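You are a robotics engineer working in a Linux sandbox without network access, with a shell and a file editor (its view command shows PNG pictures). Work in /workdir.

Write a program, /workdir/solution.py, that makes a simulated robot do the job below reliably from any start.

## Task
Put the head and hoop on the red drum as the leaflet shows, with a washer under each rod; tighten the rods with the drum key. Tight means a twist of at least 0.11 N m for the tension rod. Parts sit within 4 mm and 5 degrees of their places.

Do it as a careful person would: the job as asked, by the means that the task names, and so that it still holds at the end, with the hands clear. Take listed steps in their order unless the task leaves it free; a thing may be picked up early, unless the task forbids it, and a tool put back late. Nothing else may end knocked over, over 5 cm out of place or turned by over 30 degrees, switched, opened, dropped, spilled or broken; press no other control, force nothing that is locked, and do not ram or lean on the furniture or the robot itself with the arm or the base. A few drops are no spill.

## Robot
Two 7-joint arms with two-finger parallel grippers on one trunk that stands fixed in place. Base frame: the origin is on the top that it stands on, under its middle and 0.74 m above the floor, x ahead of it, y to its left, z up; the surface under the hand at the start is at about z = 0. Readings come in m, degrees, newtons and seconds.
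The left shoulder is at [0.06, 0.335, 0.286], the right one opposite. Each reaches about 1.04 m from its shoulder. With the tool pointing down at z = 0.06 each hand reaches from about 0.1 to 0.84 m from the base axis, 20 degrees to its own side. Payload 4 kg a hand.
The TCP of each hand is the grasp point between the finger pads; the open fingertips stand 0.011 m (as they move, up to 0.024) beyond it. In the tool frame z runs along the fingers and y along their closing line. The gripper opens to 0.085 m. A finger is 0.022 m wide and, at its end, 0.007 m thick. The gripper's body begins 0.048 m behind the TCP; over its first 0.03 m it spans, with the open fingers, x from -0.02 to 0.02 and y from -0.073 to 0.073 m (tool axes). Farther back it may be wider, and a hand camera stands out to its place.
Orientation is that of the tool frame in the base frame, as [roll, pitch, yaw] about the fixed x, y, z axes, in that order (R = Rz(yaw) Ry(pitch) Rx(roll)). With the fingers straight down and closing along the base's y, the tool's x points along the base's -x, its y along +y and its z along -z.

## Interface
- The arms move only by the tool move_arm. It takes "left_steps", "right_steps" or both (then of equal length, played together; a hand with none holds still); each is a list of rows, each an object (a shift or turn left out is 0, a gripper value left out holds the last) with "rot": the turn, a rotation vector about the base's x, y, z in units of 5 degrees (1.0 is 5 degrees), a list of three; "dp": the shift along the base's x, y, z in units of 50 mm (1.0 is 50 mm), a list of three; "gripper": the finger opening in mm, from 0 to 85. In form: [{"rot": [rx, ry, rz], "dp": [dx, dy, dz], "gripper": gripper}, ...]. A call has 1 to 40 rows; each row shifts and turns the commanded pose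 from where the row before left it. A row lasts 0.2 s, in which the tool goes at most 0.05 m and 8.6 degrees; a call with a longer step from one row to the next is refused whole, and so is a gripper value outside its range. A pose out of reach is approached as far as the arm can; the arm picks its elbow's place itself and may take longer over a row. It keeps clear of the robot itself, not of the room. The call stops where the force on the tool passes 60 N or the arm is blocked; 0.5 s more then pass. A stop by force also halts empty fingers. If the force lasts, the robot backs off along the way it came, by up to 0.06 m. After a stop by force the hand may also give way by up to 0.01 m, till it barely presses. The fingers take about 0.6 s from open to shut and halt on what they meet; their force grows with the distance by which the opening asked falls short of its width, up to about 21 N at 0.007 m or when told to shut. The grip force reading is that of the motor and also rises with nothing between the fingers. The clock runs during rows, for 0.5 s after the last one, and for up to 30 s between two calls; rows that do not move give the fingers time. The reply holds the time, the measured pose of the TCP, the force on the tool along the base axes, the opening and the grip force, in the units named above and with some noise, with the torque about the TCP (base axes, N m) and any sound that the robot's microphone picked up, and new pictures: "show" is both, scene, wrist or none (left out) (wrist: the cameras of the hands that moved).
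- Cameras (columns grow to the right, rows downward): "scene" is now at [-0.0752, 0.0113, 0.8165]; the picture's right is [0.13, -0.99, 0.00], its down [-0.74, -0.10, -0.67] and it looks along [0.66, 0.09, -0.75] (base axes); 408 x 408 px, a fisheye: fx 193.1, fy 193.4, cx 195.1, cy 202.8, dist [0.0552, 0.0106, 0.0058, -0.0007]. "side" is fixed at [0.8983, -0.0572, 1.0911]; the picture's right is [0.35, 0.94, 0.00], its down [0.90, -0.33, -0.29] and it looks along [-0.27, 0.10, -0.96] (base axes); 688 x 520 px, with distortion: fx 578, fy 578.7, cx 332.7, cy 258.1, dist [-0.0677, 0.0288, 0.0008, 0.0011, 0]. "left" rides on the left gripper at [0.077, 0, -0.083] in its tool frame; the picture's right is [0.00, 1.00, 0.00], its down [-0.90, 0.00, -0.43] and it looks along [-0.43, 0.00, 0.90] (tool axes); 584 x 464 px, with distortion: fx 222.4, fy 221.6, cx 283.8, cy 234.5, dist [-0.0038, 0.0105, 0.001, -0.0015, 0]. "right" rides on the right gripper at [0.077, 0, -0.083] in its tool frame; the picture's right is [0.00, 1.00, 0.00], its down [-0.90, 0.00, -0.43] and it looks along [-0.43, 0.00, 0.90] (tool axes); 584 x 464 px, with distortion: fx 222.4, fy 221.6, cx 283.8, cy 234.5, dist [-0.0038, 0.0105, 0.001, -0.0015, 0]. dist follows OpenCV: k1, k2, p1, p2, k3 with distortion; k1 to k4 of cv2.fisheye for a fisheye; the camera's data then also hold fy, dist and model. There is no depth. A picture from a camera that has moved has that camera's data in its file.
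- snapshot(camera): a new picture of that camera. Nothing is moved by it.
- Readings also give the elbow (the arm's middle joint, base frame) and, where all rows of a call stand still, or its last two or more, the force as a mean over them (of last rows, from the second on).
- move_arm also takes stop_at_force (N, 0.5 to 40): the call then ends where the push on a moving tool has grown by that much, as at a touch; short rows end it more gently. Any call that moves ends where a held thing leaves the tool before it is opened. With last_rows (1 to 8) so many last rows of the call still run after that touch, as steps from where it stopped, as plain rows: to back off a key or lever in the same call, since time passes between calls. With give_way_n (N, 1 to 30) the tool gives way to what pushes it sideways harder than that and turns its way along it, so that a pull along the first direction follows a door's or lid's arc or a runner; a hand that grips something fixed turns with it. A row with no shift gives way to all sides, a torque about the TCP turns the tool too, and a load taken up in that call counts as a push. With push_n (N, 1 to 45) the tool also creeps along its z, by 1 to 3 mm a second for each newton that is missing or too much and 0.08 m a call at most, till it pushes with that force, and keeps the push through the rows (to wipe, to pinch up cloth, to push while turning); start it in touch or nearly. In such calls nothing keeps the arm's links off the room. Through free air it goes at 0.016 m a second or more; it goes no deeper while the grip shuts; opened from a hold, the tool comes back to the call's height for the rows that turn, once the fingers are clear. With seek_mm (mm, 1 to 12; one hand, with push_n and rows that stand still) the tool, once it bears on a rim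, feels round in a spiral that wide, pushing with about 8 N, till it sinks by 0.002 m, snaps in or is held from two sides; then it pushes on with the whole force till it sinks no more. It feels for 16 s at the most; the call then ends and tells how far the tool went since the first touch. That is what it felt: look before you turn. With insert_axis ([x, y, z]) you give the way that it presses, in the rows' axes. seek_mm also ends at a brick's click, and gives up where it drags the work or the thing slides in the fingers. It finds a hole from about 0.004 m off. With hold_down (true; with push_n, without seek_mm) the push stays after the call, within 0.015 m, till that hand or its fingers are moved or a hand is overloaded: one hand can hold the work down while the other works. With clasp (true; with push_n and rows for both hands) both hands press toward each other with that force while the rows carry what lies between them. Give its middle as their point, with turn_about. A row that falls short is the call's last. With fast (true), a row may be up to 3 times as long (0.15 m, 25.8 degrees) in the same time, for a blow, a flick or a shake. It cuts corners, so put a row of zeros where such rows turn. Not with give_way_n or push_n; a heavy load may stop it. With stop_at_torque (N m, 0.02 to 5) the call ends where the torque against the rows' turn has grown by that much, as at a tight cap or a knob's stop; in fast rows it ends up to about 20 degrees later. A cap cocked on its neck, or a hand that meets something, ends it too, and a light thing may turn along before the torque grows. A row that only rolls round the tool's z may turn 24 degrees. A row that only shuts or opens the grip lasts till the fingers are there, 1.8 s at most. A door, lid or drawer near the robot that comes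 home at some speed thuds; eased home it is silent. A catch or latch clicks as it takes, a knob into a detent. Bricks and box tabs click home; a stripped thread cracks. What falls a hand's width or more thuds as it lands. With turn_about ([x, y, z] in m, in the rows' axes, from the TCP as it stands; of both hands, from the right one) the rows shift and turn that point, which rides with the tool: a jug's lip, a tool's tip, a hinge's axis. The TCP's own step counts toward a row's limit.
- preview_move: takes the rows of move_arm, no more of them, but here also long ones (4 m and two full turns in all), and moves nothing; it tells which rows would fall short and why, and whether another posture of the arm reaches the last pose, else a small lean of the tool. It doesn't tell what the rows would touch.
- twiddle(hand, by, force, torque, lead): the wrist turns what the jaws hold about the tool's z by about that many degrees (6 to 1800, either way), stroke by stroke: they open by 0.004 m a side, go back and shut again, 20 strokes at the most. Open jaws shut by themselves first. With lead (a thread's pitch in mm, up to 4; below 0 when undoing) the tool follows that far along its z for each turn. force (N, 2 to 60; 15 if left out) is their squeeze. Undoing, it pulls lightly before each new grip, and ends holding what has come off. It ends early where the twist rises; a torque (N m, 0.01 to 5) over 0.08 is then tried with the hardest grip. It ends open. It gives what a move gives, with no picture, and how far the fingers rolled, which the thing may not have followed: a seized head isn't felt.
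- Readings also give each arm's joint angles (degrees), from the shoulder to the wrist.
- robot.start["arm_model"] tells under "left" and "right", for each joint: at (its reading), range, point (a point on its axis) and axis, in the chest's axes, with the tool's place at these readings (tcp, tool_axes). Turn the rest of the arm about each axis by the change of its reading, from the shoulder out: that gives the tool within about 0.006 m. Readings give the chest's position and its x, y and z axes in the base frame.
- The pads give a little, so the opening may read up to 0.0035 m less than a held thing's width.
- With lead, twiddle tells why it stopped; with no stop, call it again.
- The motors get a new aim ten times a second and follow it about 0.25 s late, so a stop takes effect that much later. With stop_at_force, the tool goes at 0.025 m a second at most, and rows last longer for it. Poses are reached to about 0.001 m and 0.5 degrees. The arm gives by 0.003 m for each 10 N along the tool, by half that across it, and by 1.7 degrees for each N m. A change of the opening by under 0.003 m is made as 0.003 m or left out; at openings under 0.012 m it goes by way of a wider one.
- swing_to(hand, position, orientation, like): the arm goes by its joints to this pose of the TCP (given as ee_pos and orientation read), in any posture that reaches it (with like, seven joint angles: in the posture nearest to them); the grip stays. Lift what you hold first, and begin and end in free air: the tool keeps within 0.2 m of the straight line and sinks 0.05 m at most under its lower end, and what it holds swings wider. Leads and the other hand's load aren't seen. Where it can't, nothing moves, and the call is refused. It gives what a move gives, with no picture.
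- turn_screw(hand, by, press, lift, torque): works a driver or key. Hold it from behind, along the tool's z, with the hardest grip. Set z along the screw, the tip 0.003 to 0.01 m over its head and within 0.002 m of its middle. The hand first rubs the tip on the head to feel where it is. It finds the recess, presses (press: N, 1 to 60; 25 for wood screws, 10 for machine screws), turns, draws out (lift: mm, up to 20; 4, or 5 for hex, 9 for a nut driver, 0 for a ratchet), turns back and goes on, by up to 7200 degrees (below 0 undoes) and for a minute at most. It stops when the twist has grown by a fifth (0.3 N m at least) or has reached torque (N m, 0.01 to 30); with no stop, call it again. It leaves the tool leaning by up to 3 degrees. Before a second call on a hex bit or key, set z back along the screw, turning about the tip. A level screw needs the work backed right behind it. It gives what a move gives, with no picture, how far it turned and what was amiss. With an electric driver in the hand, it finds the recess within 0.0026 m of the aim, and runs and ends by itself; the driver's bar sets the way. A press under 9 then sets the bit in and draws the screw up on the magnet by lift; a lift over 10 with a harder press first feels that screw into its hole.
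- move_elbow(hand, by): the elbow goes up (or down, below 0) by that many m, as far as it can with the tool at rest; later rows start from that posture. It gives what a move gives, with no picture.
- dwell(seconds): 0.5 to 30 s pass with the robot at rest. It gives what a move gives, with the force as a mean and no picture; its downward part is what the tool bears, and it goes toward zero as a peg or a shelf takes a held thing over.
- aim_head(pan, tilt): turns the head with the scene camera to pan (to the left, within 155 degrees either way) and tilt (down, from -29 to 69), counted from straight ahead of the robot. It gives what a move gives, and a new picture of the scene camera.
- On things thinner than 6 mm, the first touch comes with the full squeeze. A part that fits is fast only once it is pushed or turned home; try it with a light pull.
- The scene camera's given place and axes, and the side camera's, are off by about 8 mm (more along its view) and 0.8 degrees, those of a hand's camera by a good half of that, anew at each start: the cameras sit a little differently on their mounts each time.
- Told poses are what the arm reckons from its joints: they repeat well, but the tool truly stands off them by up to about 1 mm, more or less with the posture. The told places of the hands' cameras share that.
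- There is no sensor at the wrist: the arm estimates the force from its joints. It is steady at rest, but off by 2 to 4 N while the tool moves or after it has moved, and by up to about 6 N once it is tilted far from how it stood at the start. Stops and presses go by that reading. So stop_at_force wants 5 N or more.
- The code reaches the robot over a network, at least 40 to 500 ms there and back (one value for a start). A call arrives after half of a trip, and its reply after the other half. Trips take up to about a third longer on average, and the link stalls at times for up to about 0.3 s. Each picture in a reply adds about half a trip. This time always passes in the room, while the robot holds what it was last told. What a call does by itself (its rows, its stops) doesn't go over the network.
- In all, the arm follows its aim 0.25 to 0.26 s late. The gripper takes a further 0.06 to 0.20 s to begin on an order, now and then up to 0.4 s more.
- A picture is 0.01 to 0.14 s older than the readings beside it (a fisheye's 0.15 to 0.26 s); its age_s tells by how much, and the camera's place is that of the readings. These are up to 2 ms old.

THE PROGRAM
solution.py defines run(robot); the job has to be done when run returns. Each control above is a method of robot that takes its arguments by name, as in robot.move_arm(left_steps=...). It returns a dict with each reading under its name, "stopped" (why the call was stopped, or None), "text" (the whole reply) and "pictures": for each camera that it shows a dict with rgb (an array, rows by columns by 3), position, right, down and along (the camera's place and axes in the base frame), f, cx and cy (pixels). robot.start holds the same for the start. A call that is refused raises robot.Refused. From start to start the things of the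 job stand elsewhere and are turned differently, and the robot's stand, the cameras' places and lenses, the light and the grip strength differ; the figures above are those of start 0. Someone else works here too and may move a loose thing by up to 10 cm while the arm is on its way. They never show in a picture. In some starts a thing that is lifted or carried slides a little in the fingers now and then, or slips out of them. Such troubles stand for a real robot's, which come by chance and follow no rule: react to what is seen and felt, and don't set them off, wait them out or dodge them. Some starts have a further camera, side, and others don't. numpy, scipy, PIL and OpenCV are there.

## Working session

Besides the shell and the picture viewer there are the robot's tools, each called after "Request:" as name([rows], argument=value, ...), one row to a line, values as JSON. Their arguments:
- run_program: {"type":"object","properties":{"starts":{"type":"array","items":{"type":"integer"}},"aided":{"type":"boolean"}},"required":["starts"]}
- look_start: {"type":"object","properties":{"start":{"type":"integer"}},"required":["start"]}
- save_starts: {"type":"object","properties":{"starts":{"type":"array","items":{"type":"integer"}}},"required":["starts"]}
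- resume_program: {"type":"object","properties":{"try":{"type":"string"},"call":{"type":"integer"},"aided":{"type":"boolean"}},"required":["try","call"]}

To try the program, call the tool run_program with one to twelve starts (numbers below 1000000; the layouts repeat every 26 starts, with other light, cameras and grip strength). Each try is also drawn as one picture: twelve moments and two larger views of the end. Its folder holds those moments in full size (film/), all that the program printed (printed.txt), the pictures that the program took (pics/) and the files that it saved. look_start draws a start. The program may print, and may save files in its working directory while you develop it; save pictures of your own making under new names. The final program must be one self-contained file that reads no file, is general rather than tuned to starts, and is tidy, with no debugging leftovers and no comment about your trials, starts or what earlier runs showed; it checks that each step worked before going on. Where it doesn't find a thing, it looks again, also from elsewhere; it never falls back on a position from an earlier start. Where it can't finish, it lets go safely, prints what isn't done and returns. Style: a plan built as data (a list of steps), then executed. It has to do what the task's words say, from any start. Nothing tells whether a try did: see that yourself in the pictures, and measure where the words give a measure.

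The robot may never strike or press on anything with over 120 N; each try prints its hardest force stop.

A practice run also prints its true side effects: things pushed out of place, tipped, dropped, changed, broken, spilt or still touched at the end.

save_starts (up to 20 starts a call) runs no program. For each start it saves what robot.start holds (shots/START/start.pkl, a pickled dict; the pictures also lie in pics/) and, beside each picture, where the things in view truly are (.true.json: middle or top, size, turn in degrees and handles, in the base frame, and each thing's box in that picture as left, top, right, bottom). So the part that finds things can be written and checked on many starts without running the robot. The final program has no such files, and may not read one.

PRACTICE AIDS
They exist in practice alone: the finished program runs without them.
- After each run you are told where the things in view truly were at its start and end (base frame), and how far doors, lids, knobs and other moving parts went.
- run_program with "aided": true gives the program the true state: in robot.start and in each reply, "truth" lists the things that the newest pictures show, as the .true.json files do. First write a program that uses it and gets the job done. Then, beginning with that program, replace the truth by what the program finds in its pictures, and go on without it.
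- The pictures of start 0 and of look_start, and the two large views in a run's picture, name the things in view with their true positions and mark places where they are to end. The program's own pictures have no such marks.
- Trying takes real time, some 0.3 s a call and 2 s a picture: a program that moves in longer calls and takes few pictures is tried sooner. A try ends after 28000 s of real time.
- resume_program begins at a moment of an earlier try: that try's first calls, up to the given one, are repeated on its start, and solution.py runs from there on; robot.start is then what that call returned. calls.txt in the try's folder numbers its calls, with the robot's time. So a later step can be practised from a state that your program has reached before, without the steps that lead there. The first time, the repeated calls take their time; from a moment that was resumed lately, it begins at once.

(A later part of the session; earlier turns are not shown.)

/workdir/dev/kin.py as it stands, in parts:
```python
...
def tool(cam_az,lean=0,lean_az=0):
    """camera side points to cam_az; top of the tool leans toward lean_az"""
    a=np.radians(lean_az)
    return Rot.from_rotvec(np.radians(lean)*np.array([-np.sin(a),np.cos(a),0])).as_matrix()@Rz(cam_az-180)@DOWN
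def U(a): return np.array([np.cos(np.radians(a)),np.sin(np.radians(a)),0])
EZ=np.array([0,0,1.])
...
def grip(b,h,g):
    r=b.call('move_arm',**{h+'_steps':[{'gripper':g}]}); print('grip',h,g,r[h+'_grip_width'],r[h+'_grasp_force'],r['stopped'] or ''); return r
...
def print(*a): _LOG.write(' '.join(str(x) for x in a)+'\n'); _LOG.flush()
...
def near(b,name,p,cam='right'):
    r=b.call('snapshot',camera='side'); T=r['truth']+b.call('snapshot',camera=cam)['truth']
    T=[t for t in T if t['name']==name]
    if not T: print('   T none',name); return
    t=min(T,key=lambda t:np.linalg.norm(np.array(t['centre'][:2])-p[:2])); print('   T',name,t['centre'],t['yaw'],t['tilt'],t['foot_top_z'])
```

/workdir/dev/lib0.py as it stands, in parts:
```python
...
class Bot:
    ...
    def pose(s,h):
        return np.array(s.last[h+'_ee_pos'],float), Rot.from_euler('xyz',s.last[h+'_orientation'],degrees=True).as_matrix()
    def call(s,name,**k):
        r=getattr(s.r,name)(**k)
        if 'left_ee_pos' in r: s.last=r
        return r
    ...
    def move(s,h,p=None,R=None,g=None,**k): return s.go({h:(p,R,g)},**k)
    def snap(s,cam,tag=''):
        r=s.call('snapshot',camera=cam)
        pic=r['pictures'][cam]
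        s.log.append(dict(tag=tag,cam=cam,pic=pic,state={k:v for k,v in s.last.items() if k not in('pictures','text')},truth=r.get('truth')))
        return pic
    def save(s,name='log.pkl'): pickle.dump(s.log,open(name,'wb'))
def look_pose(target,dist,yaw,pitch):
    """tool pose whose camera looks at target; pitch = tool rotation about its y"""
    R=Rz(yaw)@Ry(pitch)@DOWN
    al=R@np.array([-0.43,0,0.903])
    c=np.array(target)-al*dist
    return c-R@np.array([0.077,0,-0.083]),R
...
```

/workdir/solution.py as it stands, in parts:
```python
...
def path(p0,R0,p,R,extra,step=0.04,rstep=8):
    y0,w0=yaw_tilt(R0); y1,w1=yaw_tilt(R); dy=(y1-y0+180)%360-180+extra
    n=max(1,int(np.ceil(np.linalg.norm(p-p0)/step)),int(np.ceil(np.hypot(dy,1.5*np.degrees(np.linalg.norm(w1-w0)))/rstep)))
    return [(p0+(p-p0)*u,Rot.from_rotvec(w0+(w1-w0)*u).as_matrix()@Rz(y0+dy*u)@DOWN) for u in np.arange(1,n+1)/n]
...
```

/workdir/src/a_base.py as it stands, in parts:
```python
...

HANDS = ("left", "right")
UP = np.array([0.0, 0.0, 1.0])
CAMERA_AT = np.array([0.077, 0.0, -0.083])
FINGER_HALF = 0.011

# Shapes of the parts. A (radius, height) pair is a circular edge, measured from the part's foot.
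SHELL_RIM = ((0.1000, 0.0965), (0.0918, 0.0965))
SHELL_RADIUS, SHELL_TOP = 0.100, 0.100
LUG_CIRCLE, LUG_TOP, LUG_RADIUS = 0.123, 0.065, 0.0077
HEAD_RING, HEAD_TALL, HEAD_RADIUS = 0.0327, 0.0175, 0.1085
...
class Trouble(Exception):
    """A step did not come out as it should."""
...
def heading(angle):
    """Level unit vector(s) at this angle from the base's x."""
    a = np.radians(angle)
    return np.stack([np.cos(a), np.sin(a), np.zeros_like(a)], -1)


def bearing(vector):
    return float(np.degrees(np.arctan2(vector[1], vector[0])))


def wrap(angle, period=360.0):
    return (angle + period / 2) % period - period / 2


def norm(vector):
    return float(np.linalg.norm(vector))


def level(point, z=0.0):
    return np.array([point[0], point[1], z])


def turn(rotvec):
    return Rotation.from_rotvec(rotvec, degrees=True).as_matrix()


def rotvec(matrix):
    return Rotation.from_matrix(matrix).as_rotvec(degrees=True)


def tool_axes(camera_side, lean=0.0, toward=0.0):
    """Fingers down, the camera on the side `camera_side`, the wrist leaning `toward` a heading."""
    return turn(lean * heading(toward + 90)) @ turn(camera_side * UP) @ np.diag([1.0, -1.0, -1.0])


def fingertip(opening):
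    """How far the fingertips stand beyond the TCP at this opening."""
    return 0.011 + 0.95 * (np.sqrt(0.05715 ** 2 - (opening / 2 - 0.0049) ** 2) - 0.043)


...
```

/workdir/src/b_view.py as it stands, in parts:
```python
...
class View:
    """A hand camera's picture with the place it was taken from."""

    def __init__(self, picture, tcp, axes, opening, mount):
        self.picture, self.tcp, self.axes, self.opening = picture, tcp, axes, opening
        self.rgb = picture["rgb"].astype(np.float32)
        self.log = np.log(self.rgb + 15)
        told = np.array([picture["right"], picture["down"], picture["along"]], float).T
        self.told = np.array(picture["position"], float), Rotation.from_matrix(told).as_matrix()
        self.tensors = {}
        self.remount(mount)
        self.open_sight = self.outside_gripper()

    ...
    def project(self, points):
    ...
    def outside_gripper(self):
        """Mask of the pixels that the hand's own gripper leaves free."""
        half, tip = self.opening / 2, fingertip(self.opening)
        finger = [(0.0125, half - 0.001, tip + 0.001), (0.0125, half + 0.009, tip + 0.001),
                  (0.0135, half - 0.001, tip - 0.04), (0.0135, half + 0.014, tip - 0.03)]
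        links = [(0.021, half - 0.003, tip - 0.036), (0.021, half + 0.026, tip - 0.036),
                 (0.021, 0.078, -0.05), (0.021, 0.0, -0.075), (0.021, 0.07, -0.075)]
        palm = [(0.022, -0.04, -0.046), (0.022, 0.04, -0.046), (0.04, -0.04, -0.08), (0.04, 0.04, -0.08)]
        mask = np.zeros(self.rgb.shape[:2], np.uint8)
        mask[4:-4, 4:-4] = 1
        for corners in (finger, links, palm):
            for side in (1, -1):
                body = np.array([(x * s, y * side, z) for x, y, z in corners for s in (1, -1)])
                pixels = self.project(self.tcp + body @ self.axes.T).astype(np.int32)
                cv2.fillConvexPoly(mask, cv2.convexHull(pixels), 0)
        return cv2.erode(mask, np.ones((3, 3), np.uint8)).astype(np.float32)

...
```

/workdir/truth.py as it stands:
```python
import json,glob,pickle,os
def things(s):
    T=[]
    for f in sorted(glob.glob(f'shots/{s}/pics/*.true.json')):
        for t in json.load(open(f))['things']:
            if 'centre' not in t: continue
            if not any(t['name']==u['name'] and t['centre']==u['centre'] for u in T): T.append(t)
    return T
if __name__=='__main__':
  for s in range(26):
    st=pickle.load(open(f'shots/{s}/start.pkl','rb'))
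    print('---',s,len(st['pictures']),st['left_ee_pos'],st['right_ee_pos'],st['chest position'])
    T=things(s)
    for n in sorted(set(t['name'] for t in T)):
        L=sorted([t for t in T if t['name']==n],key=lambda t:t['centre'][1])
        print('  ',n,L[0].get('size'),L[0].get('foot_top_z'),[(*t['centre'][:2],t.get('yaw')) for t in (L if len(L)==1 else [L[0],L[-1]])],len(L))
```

```bash
cd /workdir; cat > dev/e13.py <<'E'
def run(robot):
    b=Bot(robot); b.call('dwell',seconds=.5)
    S=np.array([.5107,-.0496,0]); R=['right']; Lf=['left']; h='left'
    a=35; c=S+U(a)*.123
    def st(tag=''):
        r=b.last; print(tag,r['time'],r['left_ee_pos'],r['left_orientation'],'F',r['left_contact_force'],'T',r['left_ft_torque'],r['left_grip_width'],'q7',r['left_joint angles'][6],(r['stopped'] or '')[:90]); near(b,'drum key',c,h); near(b,'tension rod',c,h)
    p,Rr=look_pose(c+EZ*.125,.12,0,0)
    Rr=tool(-90+20,50,-70); p=c+EZ*.122-Rr@np.array([-.43,0,.903])*.16-Rr@np.array([.077,0,-.083])
    print(p)
    b.move(h,c+EZ*.160,tool(a),step=.002,stop_at_force=6); st('down')
    b.call('move_arm',left_steps=[{'rot':[0,0,-2]}]*9,push_n=4); st('turn')
    b.call('move_arm',left_steps=[{'rot':[0,0,-2]}]*9,push_n=4); st('turn')
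    b.snap(h,'on')
    b.save()
E
cat dev/lib0.py dev/kin.py dev/e13.py > solution.py
```

```text
(no output)
```

Request:
resume_program(try="runs/015_start0", call=329, aided=true)

```text
start 0: the program ran to its end; ended at 361 s after 17 calls; force stops 0; side effects: drum key is still touched; picture: runs/016_start0/film.png
truly, at the start (base frame, m): drum shell middle [0.511, -0.05, 0.05], turned 80.0 degrees; drum head middle [0.56, -0.295, 0.069], turned 90.0 degrees; drum hoop middle [0.556, 0.313, 0.015], turned -84.0 degrees; sleeved washer middle [0.694, -0.17, 0.033], turned 90.0 degrees; sleeved washer middle [0.694, -0.132, 0.033], turned 90.0 degrees; sleeved washer middle [0.694, -0.094, 0.033], turned 90.0 degrees; sleeved washer middle [0.694, -0.056, 0.033], turned 90.0 degrees; tension rod middle [0.694, -0.018, 0.03], turned 90.0 degrees; tension rod middle [0.694, 0.02, 0.03], turned 90.0 degrees; tension rod middle [0.694, 0.058, 0.03], turned 90.0 degrees; tension rod middle [0.694, 0.096, 0.03], turned 90.0 degrees; leaflet middle [0.224, 0.027, 0.133], turned 100.0 degrees; drum key middle [0.694, 0.145, 0.05], turned -180.0 degrees
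truly, at the end (base frame, m): drum shell middle [0.511, -0.05, 0.05], turned 80.0 degrees; drum head middle [0.511, -0.051, 0.093], turned 90.0 degrees; drum hoop middle [0.51, -0.05, 0.098], turned -10.0 degrees; sleeved washer middle [0.581, -0.15, 0.097], turned 35.0 degrees; sleeved washer middle [0.611, 0.02, 0.097], turned 124.0 degrees; sleeved washer middle [0.694, -0.094, 0.033], turned 90.0 degrees; sleeved washer middle [0.694, -0.056, 0.033], turned 90.0 degrees; tension rod middle [0.581, -0.15, 0.09], turned 35.0 degrees; tension rod middle [0.694, 0.058, 0.03], turned 90.0 degrees; tension rod middle [0.694, 0.096, 0.03], turned 90.0 degrees; drum key middle [0.611, 0.02, 0.131], turned 35.0 degrees; microphone barrel middle [0.34, -0.63, 0.052], turned -90.0 degrees; leaflet middle [0.224, 0.027, 0.133], turned 100.0 degrees
```

```bash
cd /workdir; grep -v "^t=" runs/016_start0/out.txt | cut -c1-300; tail -22 runs/016_start0/calls.txt | tr '\n' ';'
```

```text
[ 0.62576088 -0.01835326  0.16780015]
down 353.9 [0.612, 0.0212, 0.163] [179.7, 0.2, 34.8] F [-0.2, 1.3, 3.0] T [-0.01, 0.07, 0.17] 0.0067 q7 -62.6 
   T drum key [0.611, 0.02, 0.132] -145.0 0 [0.112, 0.152]
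   T tension rod [0.611, 0.02, 0.09] 125.0 0 [0.06, 0.12]
turn 357.2 [0.6115, 0.0205, 0.1623] [179.9, 0.4, -55.2] F [-0.2, 2.3, 5.2] T [-0.1, 0.25, 0.25] 0.0067 q7 19.3 
   T drum key [0.611, 0.02, 0.131] 125.0 0 [0.111, 0.151]
   T tension rod [0.611, 0.02, 0.089] 41.0 0 [0.059, 0.119]
turn 360.4 [0.611, 0.0207, 0.1619] [179.8, 0.1, -145.2] F [-2.6, 1.5, 3.3] T [0.13, -0.15, 0.04] 0.0067 q7 101.8 
   T drum key [0.611, 0.02, 0.131] 35.0 0 [0.111, 0.151]
   T tension rod [0.694, 0.058, 0.03] 90.0 0 [0.0, 0.06]
325 349.1 s move_arm;326 350.3 s move_arm;327 350.4 s snapshot;328 350.4 s snapshot;329 350.5 s snapshot;330 351.6 s dwell;331 353.9 s move_arm;332 354.0 s snapshot;333 354.1 s snapshot;334 354.2 s snapshot;335 354.2 s snapshot;336 357.2 s move_arm;337 357.2 s snapshot;338 357.3 s snapshot;339 357.4 s snapshot;340 357.5 s snapshot;341 360.4 s move_arm;342 360.4 s snapshot;343 360.5 s snapshot;344 360.6 s snapshot;345 360.7 s snapshot;346 360.8 s snapshot;
```

```bash
cd /workdir; cat > dev/e14.py <<'E'
def run(robot):
    b=Bot(robot); b.call('dwell',seconds=.5)
    S=np.array([.5107,-.0496,0]); R=['right']; Lf=['left']; h='left'
    a=35; c=S+U(a)*.123
    def st(tag=''):
        r=b.last; T=b.call('snapshot',camera='left')['truth']
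        def g(n):
            L=[t for t in T if t['name']==n and np.linalg.norm(np.array(t['centre'][:2])-c[:2])<(.02 if n!='drum shell' else 1)]
            return (L[0]['foot_top_z'][0],L[0]['yaw'],L[0]['tilt']) if L else None
        print(tag,r['time'],r['left_ee_pos'],r['left_orientation'][2],'F',r['left_contact_force'],'T',r['left_ft_torque'],r['left_grip_width'],r['left_grasp_force'],'key',g('drum key'),'rod',g('tension rod'),g('drum shell'),(r['stopped'] or '')[:60])
    for i in range(14):
        grip(b,h,60); 
        b.call('move_arm',left_steps=[{'rot':[0,0,4.5]}]*8); st('back')
        p,Rr=b.pose(h)
        b.move(h,[c[0],c[1],.1625-i*.0005],None,step=.002); grip(b,h,0); st('shut')
        for k in range(2):
            r=b.call('move_arm',left_steps=[{'rot':[0,0,-2]}]*9,stop_at_torque=.15); st('turn')
            if r['stopped']: break
        if r['stopped']: print(r['text']); break
    b.save()
E
cat dev/lib0.py dev/kin.py dev/e14.py > solution.py
```

```text
(no output)
```

Request:
resume_program(try="runs/016_start0", call=346, aided=true)

```text
start 0: the program ran to its end; ended at 371 s after 9 calls; force stops 0; side effects: drum key is still touched; picture: runs/017_start0/film.png
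truly, at the start (base frame, m): drum shell middle [0.511, -0.05, 0.05], turned 80.0 degrees; drum head middle [0.56, -0.295, 0.069], turned 90.0 degrees; drum hoop middle [0.556, 0.313, 0.015], turned -84.0 degrees; sleeved washer middle [0.694, -0.17, 0.033], turned 90.0 degrees; sleeved washer middle [0.694, -0.132, 0.033], turned 90.0 degrees; sleeved washer middle [0.694, -0.094, 0.033], turned 90.0 degrees; sleeved washer middle [0.694, -0.056, 0.033], turned 90.0 degrees; tension rod middle [0.694, -0.018, 0.03], turned 90.0 degrees; tension rod middle [0.694, 0.02, 0.03], turned 90.0 degrees; tension rod middle [0.694, 0.058, 0.03], turned 90.0 degrees; tension rod middle [0.694, 0.096, 0.03], turned 90.0 degrees; leaflet middle [0.224, 0.027, 0.133], turned 100.0 degrees; drum key middle [0.694, 0.145, 0.05], turned -180.0 degrees
truly, at the end (base frame, m): drum shell middle [0.511, -0.05, 0.05], turned 80.0 degrees; drum head middle [0.511, -0.051, 0.093], turned 90.0 degrees; drum hoop middle [0.51, -0.05, 0.098], turned -10.0 degrees; sleeved washer middle [0.581, -0.15, 0.097], turned 35.0 degrees; sleeved washer middle [0.611, 0.02, 0.097], turned 124.0 degrees; sleeved washer middle [0.694, -0.094, 0.033], turned 90.0 degrees; sleeved washer middle [0.694, -0.056, 0.033], turned 90.0 degrees; tension rod middle [0.581, -0.15, 0.09], turned 35.0 degrees; tension rod middle [0.611, 0.02, 0.089], turned -86.0 degrees; tension rod middle [0.694, 0.058, 0.03], turned 90.0 degrees; tension rod middle [0.694, 0.096, 0.03], turned 90.0 degrees; drum key middle [0.611, 0.02, 0.131], turned 1.0 degrees; microphone barrel middle [0.34, -0.63, 0.052], turned -90.0 degrees; leaflet middle [0.224, 0.027, 0.133], turned 100.0 degrees
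```

```bash
cd /workdir; grep -v "^t=\|^grip" runs/017_start0/out.txt | cut -c1-250; tail -12 runs/017_start0/calls.txt | tr '\n' ';'
```

```text
back 366.6 [0.6114, 0.0204, 0.1594] 34.8 F [0.4, 2.0, 0.2] T [-0.15, -0.05, 0.03] 0.0605 0.1 key (0.111, 35.0, 0) rod (0.059, -49.0, 0) (0.0, 80.0, 0) 
shut 369.0 [0.6116, 0.0212, 0.163] 34.6 F [1.1, 1.2, 0.1] T [-0.11, 0.1, -0.17] 0.0073 20.8 key (0.111, 35.0, 1) rod (0.059, -50.0, 0) (0.0, 80.0, 0) 
turn 371.1 [0.6118, 0.0212, 0.1628] 1.2 F [1.1, 0.4, -0.4] T [0.0, 0.11, -0.02] 0.0067 20.7 key (0.111, 1.0, 1) rod (0.059, -86.0, 0) (0.0, 80.0, 0) stopped in row 4 (left hand): the torque grew by the amount 
time: 371.1
left_ee_pos: [0.6118, 0.0212, 0.1628]
left_orientation: [180.0, 0.1, 1.2]
left_contact_force: [1.1, 0.4, -0.4]
left_ft_torque: [0.0, 0.11, -0.02]
left_grip_width: 0.0067
left_grasp_force: 20.7
left_joint angles: [47.7, 56.9, 50.7, 54.3, -40.7, 83.7, -9.6]
left_elbow: [0.3051, 0.0729, 0.512]
right_ee_pos: [0.4998, -0.3499, 0.2501]
right_orientation: [180.0, -0.2, 0.0]
right_contact_force: [-0.7, 2.5, -0.8]
right_ft_torque: [-0.38, -0.04, -0.03]
right_grip_width: 0.0243
right_grasp_force: 0.1
right_joint angles: [-7.0, 20.9, -5.9, 91.6, 2.2, 67.4, 0.7]
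right_elbow: [0.208, -0.3537, 0.6792]
left joints allow a turn about the tool's z of: [210.0, -170.0]
chest position: [0.0001, -0.0, 0.2856]
chest axes: [[1.0, 0.0, 0.0], [0.0, 1.0, 0.0], [0.0, 0.0, 1.0]]
head pan, tilt: [7.6, 48.3]
stopped in row 4 (left hand): the torque grew by the amount asked; the commanded pose is now the measured one
344 360.6 s snapshot;345 360.7 s snapshot;346 360.8 s snapshot;347 361.9 s dwell;348 363.4 s move_arm;349 366.6 s move_arm;350 366.7 s snapshot;351 367.7 s move_arm;352 369.0 s move_arm;353 369.1 s snapshot;354 371.1 s move_arm;355 371.2 s snapshot;
```

```bash
cd /workdir; cat > dev/e14.py <<'E'
def run(robot):
    b=Bot(robot); b.call('dwell',seconds=.5)
    S=np.array([.5107,-.0496,0]); R=['right']; Lf=['left']; h='left'
    a=35; c=S+U(a)*.123
    def tz(h='right'): return b.last[h+'_ft_torque'][2]
    for d in (-2,2,-.6,.6):
        out=[]
        for i in range(9): b.call('move_arm',right_steps=[{'rot':[0,0,d]}]); out.append((tz(),b.last['right_orientation'][2]))
        print('air',d,out)
    print('dwell',[ (b.call('dwell',seconds=.5),tz())[1] for i in range(4)])
    for lim in (.02,.04,.06,.1,.15):
        b.call('move_arm',right_steps=[{'rot':[0,0,3]}]*3); t0=tz(); b.call('move_arm',right_steps=[{'rot':[0,0,-1]}]); t1=tz(); y=b.last['right_orientation'][2]
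        r=b.call('move_arm',right_steps=[{'rot':[0,0,-1]}]*8,stop_at_torque=lim); print(lim,t0,t1,tz(),b.last['right_orientation'][2]-y,r['stopped'])
    def st(tag=''):
        r=b.last; T=b.call('snapshot',camera='left')['truth']
        def g(n):
            L=[t for t in T if t['name']==n and np.linalg.norm(np.array(t['centre'][:2])-c[:2])<(.02 if n!='drum shell' else 1)]
            return (L[0]['foot_top_z'][0],L[0]['yaw'],L[0]['tilt']) if L else None
        print(tag,r['time'],r['left_ee_pos'],r['left_orientation'][2],'F',r['left_contact_force'],'T',r['left_ft_torque'],r['left_grip_width'],r['left_grasp_force'],'key',g('drum key'),'rod',g('tension rod'),g('drum shell'),(r['stopped'] or '')[:60])
    b.call('move_arm',left_steps=[{'rot':[0,0,-146.4/5/15]}]*15); st('turn')
    for i in range(12):
        grip(b,h,60); 
        b.call('move_arm',left_steps=[{'rot':[0,0,4.5]}]*8)
        b.move(h,[c[0],c[1],.162-i*.0005],None,step=.002); grip(b,h,0); out=[tz(h)]
        for k in range(9):
            r=b.call('move_arm',left_steps=[{'rot':[0,0,-2]}]*2); out.append(tz(h))
            if out[-1]>.45 or r['left_grip_width']>.0085 or r['stopped']: break
        print(out); st('turn')
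        if k<8: break
    b.save()
E
cat dev/lib0.py dev/kin.py dev/e14.py > solution.py
```

```text
(no output)
```

Request:
resume_program(try="runs/017_start0", call=355, aided=true)

```text
start 0: the program ran to its end; ended at 616 s after 226 calls; force stops 0; side effects: drum key is still touched; picture: runs/018_start0/film.png
truly, at the start (base frame, m): drum shell middle [0.511, -0.05, 0.05], turned 80.0 degrees; drum head middle [0.56, -0.295, 0.069], turned 90.0 degrees; drum hoop middle [0.556, 0.313, 0.015], turned -84.0 degrees; sleeved washer middle [0.694, -0.17, 0.033], turned 90.0 degrees; sleeved washer middle [0.694, -0.132, 0.033], turned 90.0 degrees; sleeved washer middle [0.694, -0.094, 0.033], turned 90.0 degrees; sleeved washer middle [0.694, -0.056, 0.033], turned 90.0 degrees; tension rod middle [0.694, -0.018, 0.03], turned 90.0 degrees; tension rod middle [0.694, 0.02, 0.03], turned 90.0 degrees; tension rod middle [0.694, 0.058, 0.03], turned 90.0 degrees; tension rod middle [0.694, 0.096, 0.03], turned 90.0 degrees; leaflet middle [0.224, 0.027, 0.133], turned 100.0 degrees; drum key middle [0.694, 0.145, 0.05], turned -180.0 degrees
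truly, at the end (base frame, m): drum shell middle [0.511, -0.05, 0.05], turned 80.0 degrees; drum head middle [0.511, -0.05, 0.098], turned 90.0 degrees; drum hoop middle [0.511, -0.049, 0.103], turned -10.0 degrees; sleeved washer middle [0.581, -0.149, 0.102], turned 35.0 degrees; sleeved washer middle [0.611, 0.021, 0.096], turned 123.0 degrees; sleeved washer middle [0.694, -0.094, 0.033], turned 90.0 degrees; sleeved washer middle [0.694, -0.056, 0.033], turned 90.0 degrees; tension rod middle [0.582, -0.15, 0.09], turned 35.0 degrees; tension rod middle [0.694, 0.058, 0.03], turned 90.0 degrees; tension rod middle [0.694, 0.096, 0.03], turned 90.0 degrees; drum key middle [0.611, 0.02, 0.125], turned -145.0 degrees; microphone barrel middle [0.34, -0.63, 0.052], turned -90.0 degrees; leaflet middle [0.224, 0.027, 0.133], turned 100.0 degrees
```

```bash
cd /workdir; grep -v "^t=\|^grip" runs/018_start0/out.txt | cut -c1-250; tail -3 runs/018_start0/calls.txt | tr '\n' ';'
```

```text
air -2 [(-0.06, -9.9), (0.01, -20.0), (0.0, -29.9), (-0.04, -40.1), (-0.02, -50.0), (0.04, -60.1), (0.05, -69.9), (-0.08, -80.0), (0.0, -89.8)]
air 2 [(-0.02, -80.0), (0.0, -70.1), (0.02, -60.0), (0.0, -50.0), (-0.02, -40.0), (-0.08, -30.0), (0.01, -19.9), (0.03, -9.9), (-0.01, -0.1)]
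air -0.6 [(-0.03, -2.8), (-0.03, -6.1), (-0.05, -8.8), (-0.02, -12.1), (-0.01, -15.2), (0.05, -18.0), (-0.04, -20.8), (-0.01, -23.9), (-0.03, -27.1)]
air 0.6 [(-0.03, -24.1), (0.0, -21.1), (0.0, -17.9), (-0.02, -15.2), (-0.02, -12.0), (-0.04, -8.8), (-0.03, -6.1), (0.04, -3.0), (0.0, -0.1)]
dwell [0.0, 0.0, 0.0, 0.0]
0.02 -0.12 -0.02 0.0 -1.7000000000000028 stopped in row 2 (right hand): the torque grew by the amount asked; the commanded pose is now the measured one
0.04 -0.04 -0.01 -0.04 -9.900000000000006 stopped in row 4 (right hand): the torque grew by the amount asked; the commanded pose is now the measured one
0.06 0.02 0.06 -0.06 -40.099999999999994 None
0.1 -0.01 -0.01 -0.09 -40.3 None
0.15 0.0 0.06 -0.08 -40.400000000000006 None
turn 426.0 [0.6114, 0.0209, 0.1639] -145.2 F [-1.4, 0.5, 0.7] T [0.03, -0.01, -0.08] 0.0067 20.8 key (0.112, -145.0, 0) rod None (0.0, 80.0, 0) 
[0.01, -0.1, 0.08, -0.02, 0.01, 0.01, -0.04, 0.02, -0.07, 0.0]
turn 441.4 [0.6116, 0.0211, 0.1621] -145.3 F [-0.7, 0.8, -0.5] T [-0.08, -0.11, 0.0] 0.0067 21.0 key (0.111, 35.0, 0) rod None (0.0, 80.0, 0) 
[-0.01, -0.03, -0.01, -0.06, -0.06, -0.02, 0.02, 0.08, -0.04, -0.02]
turn 457.0 [0.6119, 0.0214, 0.1618] -145.1 F [1.4, 1.8, -1.8] T [0.1, -0.26, -0.02] 0.0067 21.4 key (0.11, -145.0, 0) rod None (0.0, 80.0, 0) 
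[-0.02, 0.16, 0.11, 0.04, 0.06, 0.04, -0.06, -0.02, -0.04, -0.02]
turn 472.5 [0.6113, 0.0209, 0.1606] -145.3 F [0.3, 0.8, 1.0] T [-0.12, -0.04, -0.02] 0.0067 21.2 key (0.109, 35.0, 0) rod None (0.0, 80.0, 0) 
[-0.02, 0.15, -0.01, 0.06, -0.02, -0.04, -0.05, -0.01, -0.03, 0.12]
turn 488.2 [0.6108, 0.0209, 0.1601] -145.6 F [-1.5, -0.9, 0.1] T [-0.09, 0.05, 0.12] 0.0067 20.6 key (0.109, -146.0, 1) rod None (0.0, 80.0, 0) 
[0.03, 0.01, 0.16, -0.05, 0.02, 0.08, -0.01, -0.05, 0.03, -0.03]
turn 503.9 [0.6116, 0.0209, 0.1599] -145.6 F [-2.2, 0.3, 1.2] T [0.05, 0.11, -0.03] 0.0067 20.6 key (0.109, 34.0, 1) rod None (0.0, 80.0, 0) 
[0.0, 0.11, -0.03, -0.06, -0.19, -0.01, -0.1, 0.05, 0.06, -0.17]
turn 519.4 [0.6111, 0.0208, 0.159] -145.2 F [0.4, 0.2, -0.8] T [0.04, 0.0, -0.17] 0.0067 21.2 key (0.108, -145.0, 0) rod None (0.0, 80.0, 0) 
[-0.03, 0.06, -0.05, -0.03, -0.09, -0.05, 0.0, -0.02, -0.07, 0.03]
turn 535.0 [0.6111, 0.0213, 0.1592] -145.2 F [1.2, 0.4, 0.6] T [-0.07, 0.17, 0.03] 0.0067 20.5 key (0.108, 35.0, 0) rod None (0.0, 80.0, 0) 
[-0.06, -0.04, 0.02, -0.02, -0.2, -0.04, -0.06, 0.04, -0.14, -0.12]
turn 550.5 [0.6119, 0.0212, 0.1591] -145.2 F [-0.3, 0.7, 0.4] T [0.13, -0.1, -0.12] 0.0067 20.7 key (0.107, -145.0, 0) rod None (0.0, 80.0, 0) 
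[0.03, -0.03, 0.05, -0.04, -0.1, -0.04, 0.08, 0.05, 0.02, -0.03]
turn 566.2 [0.6117, 0.0212, 0.1579] -145.2 F [1.5, 3.6, -0.6] T [0.04, -0.09, -0.03] 0.0067 21.0 key (0.107, 35.0, 0) rod None (0.0, 80.0, 0) 
[-0.05, -0.12, 0.04, 0.06, -0.1, -0.08, 0.04, 0.02, 0.03, -0.07]
turn 582.6 [0.6111, 0.0213, 0.1573] -145.1 F [-0.4, -0.9, 0.9] T [0.1, 0.0, -0.07] 0.0067 20.9 key (0.106, -145.0, 0) rod None (0.0, 80.0, 0) 
[-0.06, -0.15, 0.01, -0.02, -0.01, 0.07, 0.0, -0.03, -0.09, 0.05]
turn 599.3 [0.6119, 0.021, 0.1566] -144.9 F [0.3, 2.7, 0.0] T [0.12, 0.21, 0.05] 0.0067 20.4 key (0.105, 35.0, 0) rod None (0.0, 80.0, 0) 
[-0.02, -0.03, -0.03, 0.03, -0.02, 0.03, -0.08, -0.02, 0.04, -0.05]
turn 615.4 [0.6116, 0.0212, 0.157] -145.1 F [1.0, -0.2, -0.7] T [0.04, 0.08, -0.05] 0.0067 20.4 key (0.105, -145.0, 0) rod None (0.0, 80.0, 0) 
579 614.5 s move_arm;580 615.4 s move_arm;581 615.5 s snapshot;
```

```bash
cd /workdir; cat > src/c_rig.py <<'E'


# ---------------------------------------------------------------- room and arms

def gripper_points(opening):
    """Points on the hull of a gripper and its camera, in the tool's axes."""
    half, tip = opening / 2, fingertip(opening)
    profile = [(0.011, half, tip), (0.011, half + 0.007, tip), (0.011, half, tip - 0.012),
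               (0.011, half + 0.008, tip - 0.012), (0.011, half, tip - 0.024), (0.0135, half + 0.012, tip - 0.024),
               (0.0135, half + 0.018, tip - 0.038), (0.0195, half + 0.004, tip - 0.042),
               (0.0195, half + 0.004, tip - 0.056), (0.0195, half / 2 + 0.04, -0.042),
               (0.02, 0.0, -0.048), (0.02, 0.015, -0.048), (0.02, 0.03, -0.048), (0.02, 0.073, -0.06),
               (0.038, 0.0, -0.078), (0.032, 0.03, -0.078), (0.02, 0.073, -0.078),
               (0.045, 0.0, -0.14), (0.032, 0.032, -0.14)]
    hull = [(x * s, y * side, z) for x, y, z in profile for s in (1, 0, -1) for side in (1, -1)]
    camera = [(x, y, z) for x, z in ((0.058, -0.09), (0.096, -0.072), (0.107, -0.095)) for y in (-0.022, 0, 0.022)]
    return np.array(hull + camera)


def from_post(points, centre, radius, top):
    """Distance of points from an upright cylinder; below 0 inside it."""
    out, up = np.linalg.norm(points[..., :2] - centre[:2], axis=-1) - radius, points[..., 2] - top
    return np.hypot(np.maximum(out, 0), np.maximum(up, 0)) + np.minimum(np.maximum(out, up), 0)


def from_box(points, centre, axes, half):
    beyond = abs((points - centre) @ axes) - half
    return np.linalg.norm(np.maximum(beyond, 0), axis=-1) + np.minimum(beyond.max(-1), 0)


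def between(start, end, step, step_turn, extra_turn=0.0):
    """Poses from `start` to `end`; the turn about the vertical may go the long way round."""
    (side0, lean0), (side1, lean1) = side_and_lean(start.axes), side_and_lean(end.axes)
    swing = wrap(side1 - side0) + extra_turn
    count = int(np.ceil(max(norm(end.at - start.at) / step, np.hypot(swing, 1.3 * norm(lean1 - lean0)) / step_turn, 1)))
    return [Pose(start.at + (end.at - start.at) * u, turn(lean0 + (lean1 - lean0) * u) @ tool_axes(side0 + swing * u))
            for u in np.arange(1, count + 1) / count]


def row(shift=(0.0, 0.0, 0.0), spin=(0.0, 0.0, 0.0)):
    return {"dp": [float(x) / 0.05 for x in shift], "rot": [float(x) / 5 for x in spin]}


class Rig:
    """The robot, with its newest readings."""

    def __init__(self, robot):
        self.robot, self.readings = robot, robot.start
        self.left, self.right = self.hands = [Hand(self, name) for name in ("left", "right")]

    def call(self, control, **arguments):
        try:
            self.readings = getattr(self.robot, control)(**arguments)
        except self.robot.Refused as refusal:
            raise Trouble(f"the robot refused a move ({refusal})") from refusal
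        for hand in self.hands:
            hand.check_aim()
        return self.readings["stopped"]

    def play(self, paths, opening=None, **options):
        """Take each hand through its poses, in step; tell why it stopped early, if it did."""
        count = max(map(len, paths.values()))
        for first in range(0, count, 40):
            steps = {}
            for hand, poses in paths.items():
                poses = [hand.aim] + (poses + poses[-1:] * count)[first:min(first + 40, count)]
                rows = [row(b.at - a.at, rotvec(b.axes @ a.axes.T)) for a, b in zip(poses, poses[1:])]
                if opening is not None:
                    rows[0]["gripper"] = 1000 * opening
                steps[hand.name + "_steps"], hand.aim = rows, poses[-1]
            stopped = self.call("move_arm", **steps, **options)
            if stopped:
                for hand in paths:
                    hand.aim = hand.pose
                return stopped
        return None

    def move(self, goals, step=0.04, opening=None, **options):
        paths = {hand: between(hand.aim, goal, step, 8.0) for hand, goal in goals.items()}
        return self.play(paths, opening, **options)


class Hand:
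    """One arm with its gripper and camera."""

    def __init__(self, rig, name):
        self.rig, self.name, self.outward = rig, name, 1 if name == "left" else -1
        model, chest = rig.readings["arm_model"][name], np.array(rig.readings["chest position"])
        self.zero, self.limits = np.array(model["at"]), np.array(model["range"])[:, 1]
        self.pivots, self.hinges = np.array(model["point"]) + chest, np.array(model["axis"])
        self.hinges /= np.linalg.norm(self.hinges, axis=1, keepdims=True)
        self.home = Pose(np.array(model["tcp"]) + chest, Rotation.from_matrix(np.array(model["tool_axes"]).T).as_matrix())
        self.shoulder = self.pivots[1]
        self.mount = np.zeros(6)
        self.aim = self.pose

    def read(self, what):
        return np.array(self.rig.readings[f"{self.name}_{what}"], float)

    @property
    def pose(self):
        return Pose(self.read("ee_pos"), Rotation.from_euler("xyz", self.read("orientation"), degrees=True).as_matrix())

    @property
    def opening(self):
        return float(self.read("grip_width"))

    def check_aim(self):
        """Rows count from the commanded pose, which the robot resets where the arm fell short of it."""
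        pose = self.pose
        if norm(pose.at - self.aim.at) > 0.005 or norm(rotvec(pose.axes @ self.aim.axes.T)) > 2.5:
            self.aim = pose

    def spare_reach(self, pose):
        return REACH - norm(pose.at - WRIST * pose.axes[:, 2] - self.shoulder)

    def within_reach(self, pose):
        """The pose, drawn level toward the shoulder as far as needed."""
        wrist = pose.at - WRIST * pose.axes[:, 2] - self.shoulder
        excess = norm(wrist[:2]) - np.sqrt(max(REACH ** 2 - wrist[2] ** 2, 0.0))
        return pose.shifted(-max(excess, 0.0) * heading(bearing(wrist)))

    def wrist_angles(self, poses):
        """The last joint's angle at each pose of a path, foreseen from the arm's model."""
        q, angles = self.read("joint angles"), []
        for pose in poses:
            for _ in range(3):
                spin, shift, pivots, hinges = np.eye(3), np.zeros(3), [], []
                for pivot, hinge, joint in zip(self.pivots, self.hinges, turn(self.hinges * (q - self.zero)[:, None])):
                    pivots.append(spin @ pivot + shift)
                    hinges.append(spin @ hinge)
                    shift, spin = shift + spin @ (pivot - joint @ pivot), spin @ joint
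                at, hinges = spin @ self.home.at + shift, np.array(hinges)
                error = np.r_[pose.at - at, 0.3 * np.radians(rotvec(pose.axes @ (spin @ self.home.axes).T))]
                jacobian = np.vstack([np.cross(hinges, at - pivots).T, 0.3 * hinges.T])
                q = q + np.degrees(jacobian.T @ np.linalg.solve(jacobian @ jacobian.T + 1e-4 * np.eye(6), error))
                q[3] = max(q[3], 3.0)
            angles.append(q[6])
        return np.array(angles)

    def route(self, goal, height=0.0, then=()):
        """Up to `height`, across, and down to the goal, turning the way that the wrist allows."""
        start = self.aim
        rise, over = (pose.shifted(max(height - pose.at[2], 0.0) * UP) for pose in (start, goal))
        up = between(start, rise, 0.03, 8.0) + [rise] if rise.at[2] > start.at[2] + 0.001 else []
        down = [over] + between(over, goal, 0.025, 8.0) if over.at[2] > goal.at[2] + 0.001 else []
        ways = [[self.within_reach(pose) for pose in up + between(rise, over, 0.04, 8.0, extra) + down]
                for extra in (0.0, 360.0, -360.0) if abs(wrap(goal.side - start.side) + extra) < 365]
        return min(ways, key=lambda way: len(way) + 10 * max(abs(self.wrist_angles(way + list(then))).max(), 176))

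    def travel(self, goal, height=0.0, opening=None, then=()):
        stopped = self.rig.play({self: self.route(goal, height, then)}, opening)
        if stopped:
            raise Trouble(f"the {self.name} hand was stopped on its way ({stopped})")

    def move(self, goal, step=0.04, opening=None, **options):
        return self.rig.move({self: goal}, step, opening, **options)

    def rise(self, by, step=0.01, **options):
        return self.move(self.within_reach(self.aim.shifted(by * UP)), step, **options)

    def settle(self, goal, within=0.0004):
        """Close in on a pose by the readings; a small hop each time frees the joints."""
        for _ in range(5):
            error = goal.at - self.pose.at
            if norm(error[:2]) < within and abs(error[2]) < 0.001:
                break
            aim = Pose(self.aim.at + (error if norm(error) > 0.002 else 0.7 * error), goal.axes)
            hop = aim.shifted(0.002 * UP)
            self.rig.play({self: between(self.aim, hop, 0.01, 4.0) + [hop, aim]})

    def feel(self, goal, force=6.0, step=0.002):
        """Go gently toward a pose; tell whether something was touched."""
        return bool(self.move(goal, step, stop_at_force=force))

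    def grip(self, opening):
        self.rig.play({self: [self.aim]}, opening)
        return self.opening

    def look(self):
        picture = self.rig.robot.snapshot(camera=self.name)["pictures"][self.name]
        return View(picture, self.pose, self.opening, self.mount)

    def look_from(self, pose, height=CRUISE, opening=None):
        self.travel(pose, height, opening)
        return self.look()

    def park(self):
        goal = Pose(np.array([0.45, 0.42 * self.outward, 0.28]), tool_axes(0.0))
        if norm(self.aim.at - goal.at) > 0.01:
            self.travel(goal, CRUISE)
E
python3 - <<'E'
import re
s=open('/workdir/src/a_base.py').read()
s=s.replace('''HANDS = ("left", "right")
UP = np.array([0.0, 0.0, 1.0])
CAMERA_AT = np.array([0.077, 0.0, -0.083])
FINGER_HALF = 0.011
''','''UP = np.array([0.0, 0.0, 1.0])

# The robot.
CAMERA_AT, CAMERA_PITCH = np.array([0.077, 0.0, -0.083]), 25.5
FINGER_HALF, WIDE_OPEN = 0.011, 0.085
WRIST, REACH = 0.309, 0.729
CRUISE = 0.21
''')
s=s.replace('''def fingertip(opening):''','''def side_and_lean(axes):
    """The camera's side and the lean (a level rotation vector) of tool axes."""
    across = np.cross(-UP, axes[:, 2])
    lean = across / max(norm(across), 1e-9) * np.degrees(np.arctan2(norm(across), -axes[2, 2]))
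    return bearing(turn(-lean) @ axes[:, 0]), lean


@dataclass
class Pose:
    """Place and axes of a tool."""
    at: np.ndarray
    axes: np.ndarray

    @property
    def side(self):
        return side_and_lean(self.axes)[0]

    def shifted(self, shift):
        return Pose(self.at + shift, self.axes)

    def turned(self, angle, about):
        spin = turn(angle * UP)
        return Pose(about + spin @ (self.at - about), spin @ self.axes)

    def point(self, in_tool):
        return self.at + np.asarray(in_tool) @ self.axes.T


def pose_with(in_tool, at, axes):
    """The pose that brings a point of the tool to a place."""
    return Pose(np.asarray(at, float) - axes @ in_tool, axes)


def viewpoint(eye, side, pitch=0.0):
    """The camera at `eye`, looking down, or by `pitch` back toward its fingers."""
    return pose_with(CAMERA_AT, eye, tool_axes(side, pitch - CAMERA_PITCH, side))


def fingertip(opening):''')
open('/workdir/src/a_base.py','w').write(s)
s=open('/workdir/src/b_view.py').read()
s=s.replace('''    def __init__(self, picture, tcp, axes, opening, mount):
        self.picture, self.tcp, self.axes, self.opening = picture, tcp, axes, opening''','''    def __init__(self, picture, pose, opening, mount):
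        self.picture, self.pose, self.opening = picture, pose, opening''')
s=s.replace("self.project(self.tcp + body @ self.axes.T)","self.project(self.pose.point(body))")
open('/workdir/src/b_view.py','w').write(s)
E
cat > dev/harness.py <<'E'


# ================= development harness (never part of the final program)
import pickle as _pk, os as _os, time as _time, traceback as _tb, builtins as _bi
_OUT=open('out.txt','w'); _VIEWS=[]; _TAG=['']; _N=[0]; _ROBOT=[None]; _TRUTH=[None]
def dbg(*a):
    _OUT.write(' '.join(str(x) for x in a)+'\n'); _OUT.flush()
def print(*a): dbg('PRINT',*a); _bi.print(*a)
mm=lambda x:np.round(np.array(x)*1000,1).tolist()
class _Proxy:
    def __init__(s,r): s._r=r; s.start=r.start; s.Refused=r.Refused
    def __getattr__(s,n):
        f=getattr(s._r,n)
        def g(**k):
            _N[0]+=1
            r=f(**k)
            if r.get('truth') is not None: _TRUTH[0]=r['truth']
            if n!='snapshot':
                hs=[h for h in('left','right') if h+'_steps' in k or k.get('hand')==h or n=='dwell']
                ex=[l for l in r['text'].split('\n') if not l.startswith(('time','left_','right_','chest','head pan','left joints','right joints'))]
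                dbg(f"  #{_N[0]} t={r['time']} {n if n!='move_arm' else len(k.get('left_steps') or k.get('right_steps'))}",*[f"{h[0]} {mm(r[h+'_ee_pos'])} {r[h+'_orientation']} F{r[h+'_contact_force']} Tz{r[h+'_ft_torque'][2]} w{r[h+'_grip_width']*1000:.1f} q7={r[h+'_joint angles'][6]}" for h in hs],('>> '+' | '.join(e[:110] for e in ex)) if ex else '')
            return r
        return g
_look0=Hand.look
def _look(self):
    v=_look0(self)
    _VIEWS.append(dict(tag=_TAG[0],n=_N[0],cam=self.name,pic=v.picture,at=v.pose.at,axes=v.pose.axes,opening=v.opening,mount=self.mount.copy(),truth=_TRUTH[0]))
    dbg(f'  #{_N[0]} view {len(_VIEWS)-1} {self.name}')
    return v
Hand.look=_look
def _save(): _pk.dump(_VIEWS,open('log.pkl','wb'))
def true(name): return [t for t in (_TRUTH[0] or []) if t['name']==name]
E
cat > dev/s1.py <<'E'
def run(robot):
    T={t['name']:t for t in robot.start['truth']}
    robot=_Proxy(robot); rig=Rig(robot); R=rig.right
    rig.left.park()
    _TAG[0]='survey0'; R.look_from(viewpoint([.46,-.22,.44],20))
    H=np.array(true('drum head')[0]['centre']); H[2]=.0775
    _TAG[0]='cal'
    for side,h,off in ((90,.13,0),(-10,.13,0),(-110,.13,0),(-110,.055,0),(-10,.055,0),(90,.055,0),(90,.09,-.07),(90,.09,.05)):
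        R.look_from(Pose(H+UP*h+heading(side)*off,tool_axes(side)),0)
    _TAG[0]='survey'
    R.look_from(viewpoint([.42,-.20,.46],80),.3)
    R.look_from(viewpoint([.42,.12,.46],70),.3)
    R.look_from(viewpoint([.56,-.02,.36],10),.0)
    S=np.array(true('drum shell')[0]['centre'])
    _TAG[0]='shell'
    R.look_from(viewpoint(level(S,.33)+heading(10)*-.03,10),.0)
    R.look_from(viewpoint(level(S,.33)+heading(-80)*-.03,-80),.0)
    R.park()
    _TAG[0]='hoop'
    L=rig.left; L.look_from(viewpoint([.46,.25,.44],-20))
    O=np.array(true('drum hoop')[0]['centre'])
    L.look_from(viewpoint(level(O,.27)+heading(-20)*-.04,-20),.0)
    L.look_from(viewpoint(level(O,.27)+heading(70)*-.04,70),.0)
    _save()
E
cat > mk.sh <<'E'
#!/bin/bash
# mk.sh [dev files...] : build solution.py
cd /workdir; cat src/*.py "$@" > solution.py; python3 -c "import ast;ast.parse(open('/workdir/solution.py').read())"
E
chmod +x mk.sh; ./mk.sh dev/harness.py dev/s1.py
python3 - <<'E'
import sys; sys.path.insert(0,'/workdir')
import os; os.chdir('/workdir')
from truth import *
import numpy as np
for s in range(26):
    T=things(s); g=lambda n:[t for t in T if t['name']==n]
    S=g('drum shell')[0]; c=np.array(S['centre'][:2]); rx=(g('sleeved washer')+g('tension rod'))[0]['centre'][0]
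    ears=np.array([c+.123*np.array([np.cos(np.radians(S['yaw']+45+90*k)),np.sin(np.radians(S['yaw']+45+90*k))]) for k in range(4)])
    O=g('drum hoop')[0]; L=g('leaflet')[0]
    print(s,c,round(S['yaw']%90),'rackgap %.3f eargap %.3f'%(rx-c[0],rx-ears[:,0].max()),'L %.3f R %.3f'%(np.linalg.norm(ears-[.06,.335],axis=1).max(),np.linalg.norm(ears-[.06,-.335],axis=1).max()),'hoop',O['centre'][:2],round(O['yaw']%90),'leaf',L['centre'][:2],L['yaw'])
E
```

```text
0 [ 0.511 -0.05 ] 80 rackgap 0.183 eargap 0.082 L 0.713 R 0.656 hoop [0.556, 0.313] 6 leaf [0.224, 0.027] 100.0
1 [0.506 0.005] 14 rackgap 0.188 eargap 0.083 L 0.677 R 0.677 hoop [0.568, 0.319] 4 leaf [0.209, 0.021] 84.0
2 [ 0.515 -0.062] 86 rackgap 0.179 eargap 0.086 L 0.726 R 0.652 hoop [0.538, 0.319] 88 leaf [0.277, 0.101] 88.0
3 [ 0.504 -0.006] 61 rackgap 0.190 eargap 0.072 L 0.663 R 0.669 hoop [0.506, 0.3] 21 leaf [0.199, -0.042] 97.0
4 [ 0.458 -0.027] 50 rackgap 0.186 eargap 0.063 L 0.634 R 0.610 hoop [0.539, 0.334] 82 leaf [0.188, 0.048] 85.0
5 [ 0.534 -0.065] 3 rackgap 0.160 eargap 0.069 L 0.743 R 0.663 hoop [0.487, 0.29] 86 leaf [0.26, -0.121] 99.0
6 [0.485 0.038] 71 rackgap 0.209 eargap 0.098 L 0.629 R 0.685 hoop [0.547, 0.34] 64 leaf [0.241, -0.033] 88.0
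7 [ 0.504 -0.034] 1 rackgap 0.190 eargap 0.102 L 0.700 R 0.657 hoop [0.508, 0.228] 88 leaf [0.241, -0.052] 96.0
8 [0.509 0.024] 76 rackgap 0.185 eargap 0.080 L 0.660 R 0.697 hoop [0.569, 0.328] 7 leaf [0.241, -0.016] 97.0
9 [ 0.505 -0.049] 7 rackgap 0.189 eargap 0.092 L 0.711 R 0.646 hoop [0.522, 0.266] 4 leaf [0.195, 0.001] 84.0
10 [ 0.506 -0.01 ] 48 rackgap 0.189 eargap 0.066 L 0.662 R 0.658 hoop [0.554, 0.332] 41 leaf [0.215, 0.039] 82.0
11 [ 0.506 -0.027] 65 rackgap 0.188 eargap 0.072 L 0.683 R 0.662 hoop [0.5, 0.294] 18 leaf [0.205, -0.015] 98.0
12 [ 0.516 -0.043] 19 rackgap 0.178 eargap 0.067 L 0.712 R 0.650 hoop [0.525, 0.253] 8 leaf [0.207, -0.041] 95.0
13 [ 0.502 -0.019] 83 rackgap 0.192 eargap 0.095 L 0.687 R 0.666 hoop [0.521, 0.366] 7 leaf [0.227, -0.021] 81.0
14 [0.502 0.027] 63 rackgap 0.192 eargap 0.075 L 0.641 R 0.687 hoop [0.559, 0.332] 86 leaf [0.227, -0.042] 92.0
15 [0.518 0.046] 63 rackgap 0.176 eargap 0.059 L 0.641 R 0.711 hoop [0.618, 0.333] 75 leaf [0.244, -0.056] 82.0
16 [0.522 0.025] 14 rackgap 0.172 eargap 0.067 L 0.679 R 0.702 hoop [0.494, 0.31] 77 leaf [0.216, 0.0] 83.0
17 [ 0.488 -0.042] 84 rackgap 0.206 eargap 0.110 L 0.692 R 0.641 hoop [0.517, 0.357] 85 leaf [0.236, -0.01] 83.0
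18 [ 0.524 -0.066] 2 rackgap 0.170 eargap 0.080 L 0.736 R 0.655 hoop [0.554, 0.322] 25 leaf [0.221, -0.022] 102.0
19 [0.522 0.005] 15 rackgap 0.172 eargap 0.065 L 0.690 R 0.688 hoop [0.551, 0.362] 88 leaf [0.211, 0.016] 95.0
20 [0.491 0.075] 81 rackgap 0.203 eargap 0.103 L 0.619 R 0.717 hoop [0.463, 0.367] 87 leaf [0.263, -0.073] 90.0
21 [0.524 0.02 ] 0 rackgap 0.170 eargap 0.083 L 0.682 R 0.706 hoop [0.485, 0.352] 5 leaf [0.233, -0.022] 90.0
22 [0.513 0.019] 24 rackgap 0.181 eargap 0.066 L 0.672 R 0.683 hoop [0.514, 0.329] 1 leaf [0.243, -0.026] 94.0
23 [0.504 0.034] 25 rackgap 0.190 eargap 0.074 L 0.656 R 0.686 hoop [0.59, 0.356] 83 leaf [0.203, -0.022] 85.0
24 [0.459 0.026] 39 rackgap 0.185 eargap 0.063 L 0.613 R 0.635 hoop [0.512, 0.316] 12 leaf [0.177, 0.013] 86.0
25 [ 0.54  -0.041] 5 rackgap 0.154 eargap 0.060 L 0.733 R 0.681 hoop [0.593, 0.308] 89 leaf [0.284, 0.096] 80.0
```

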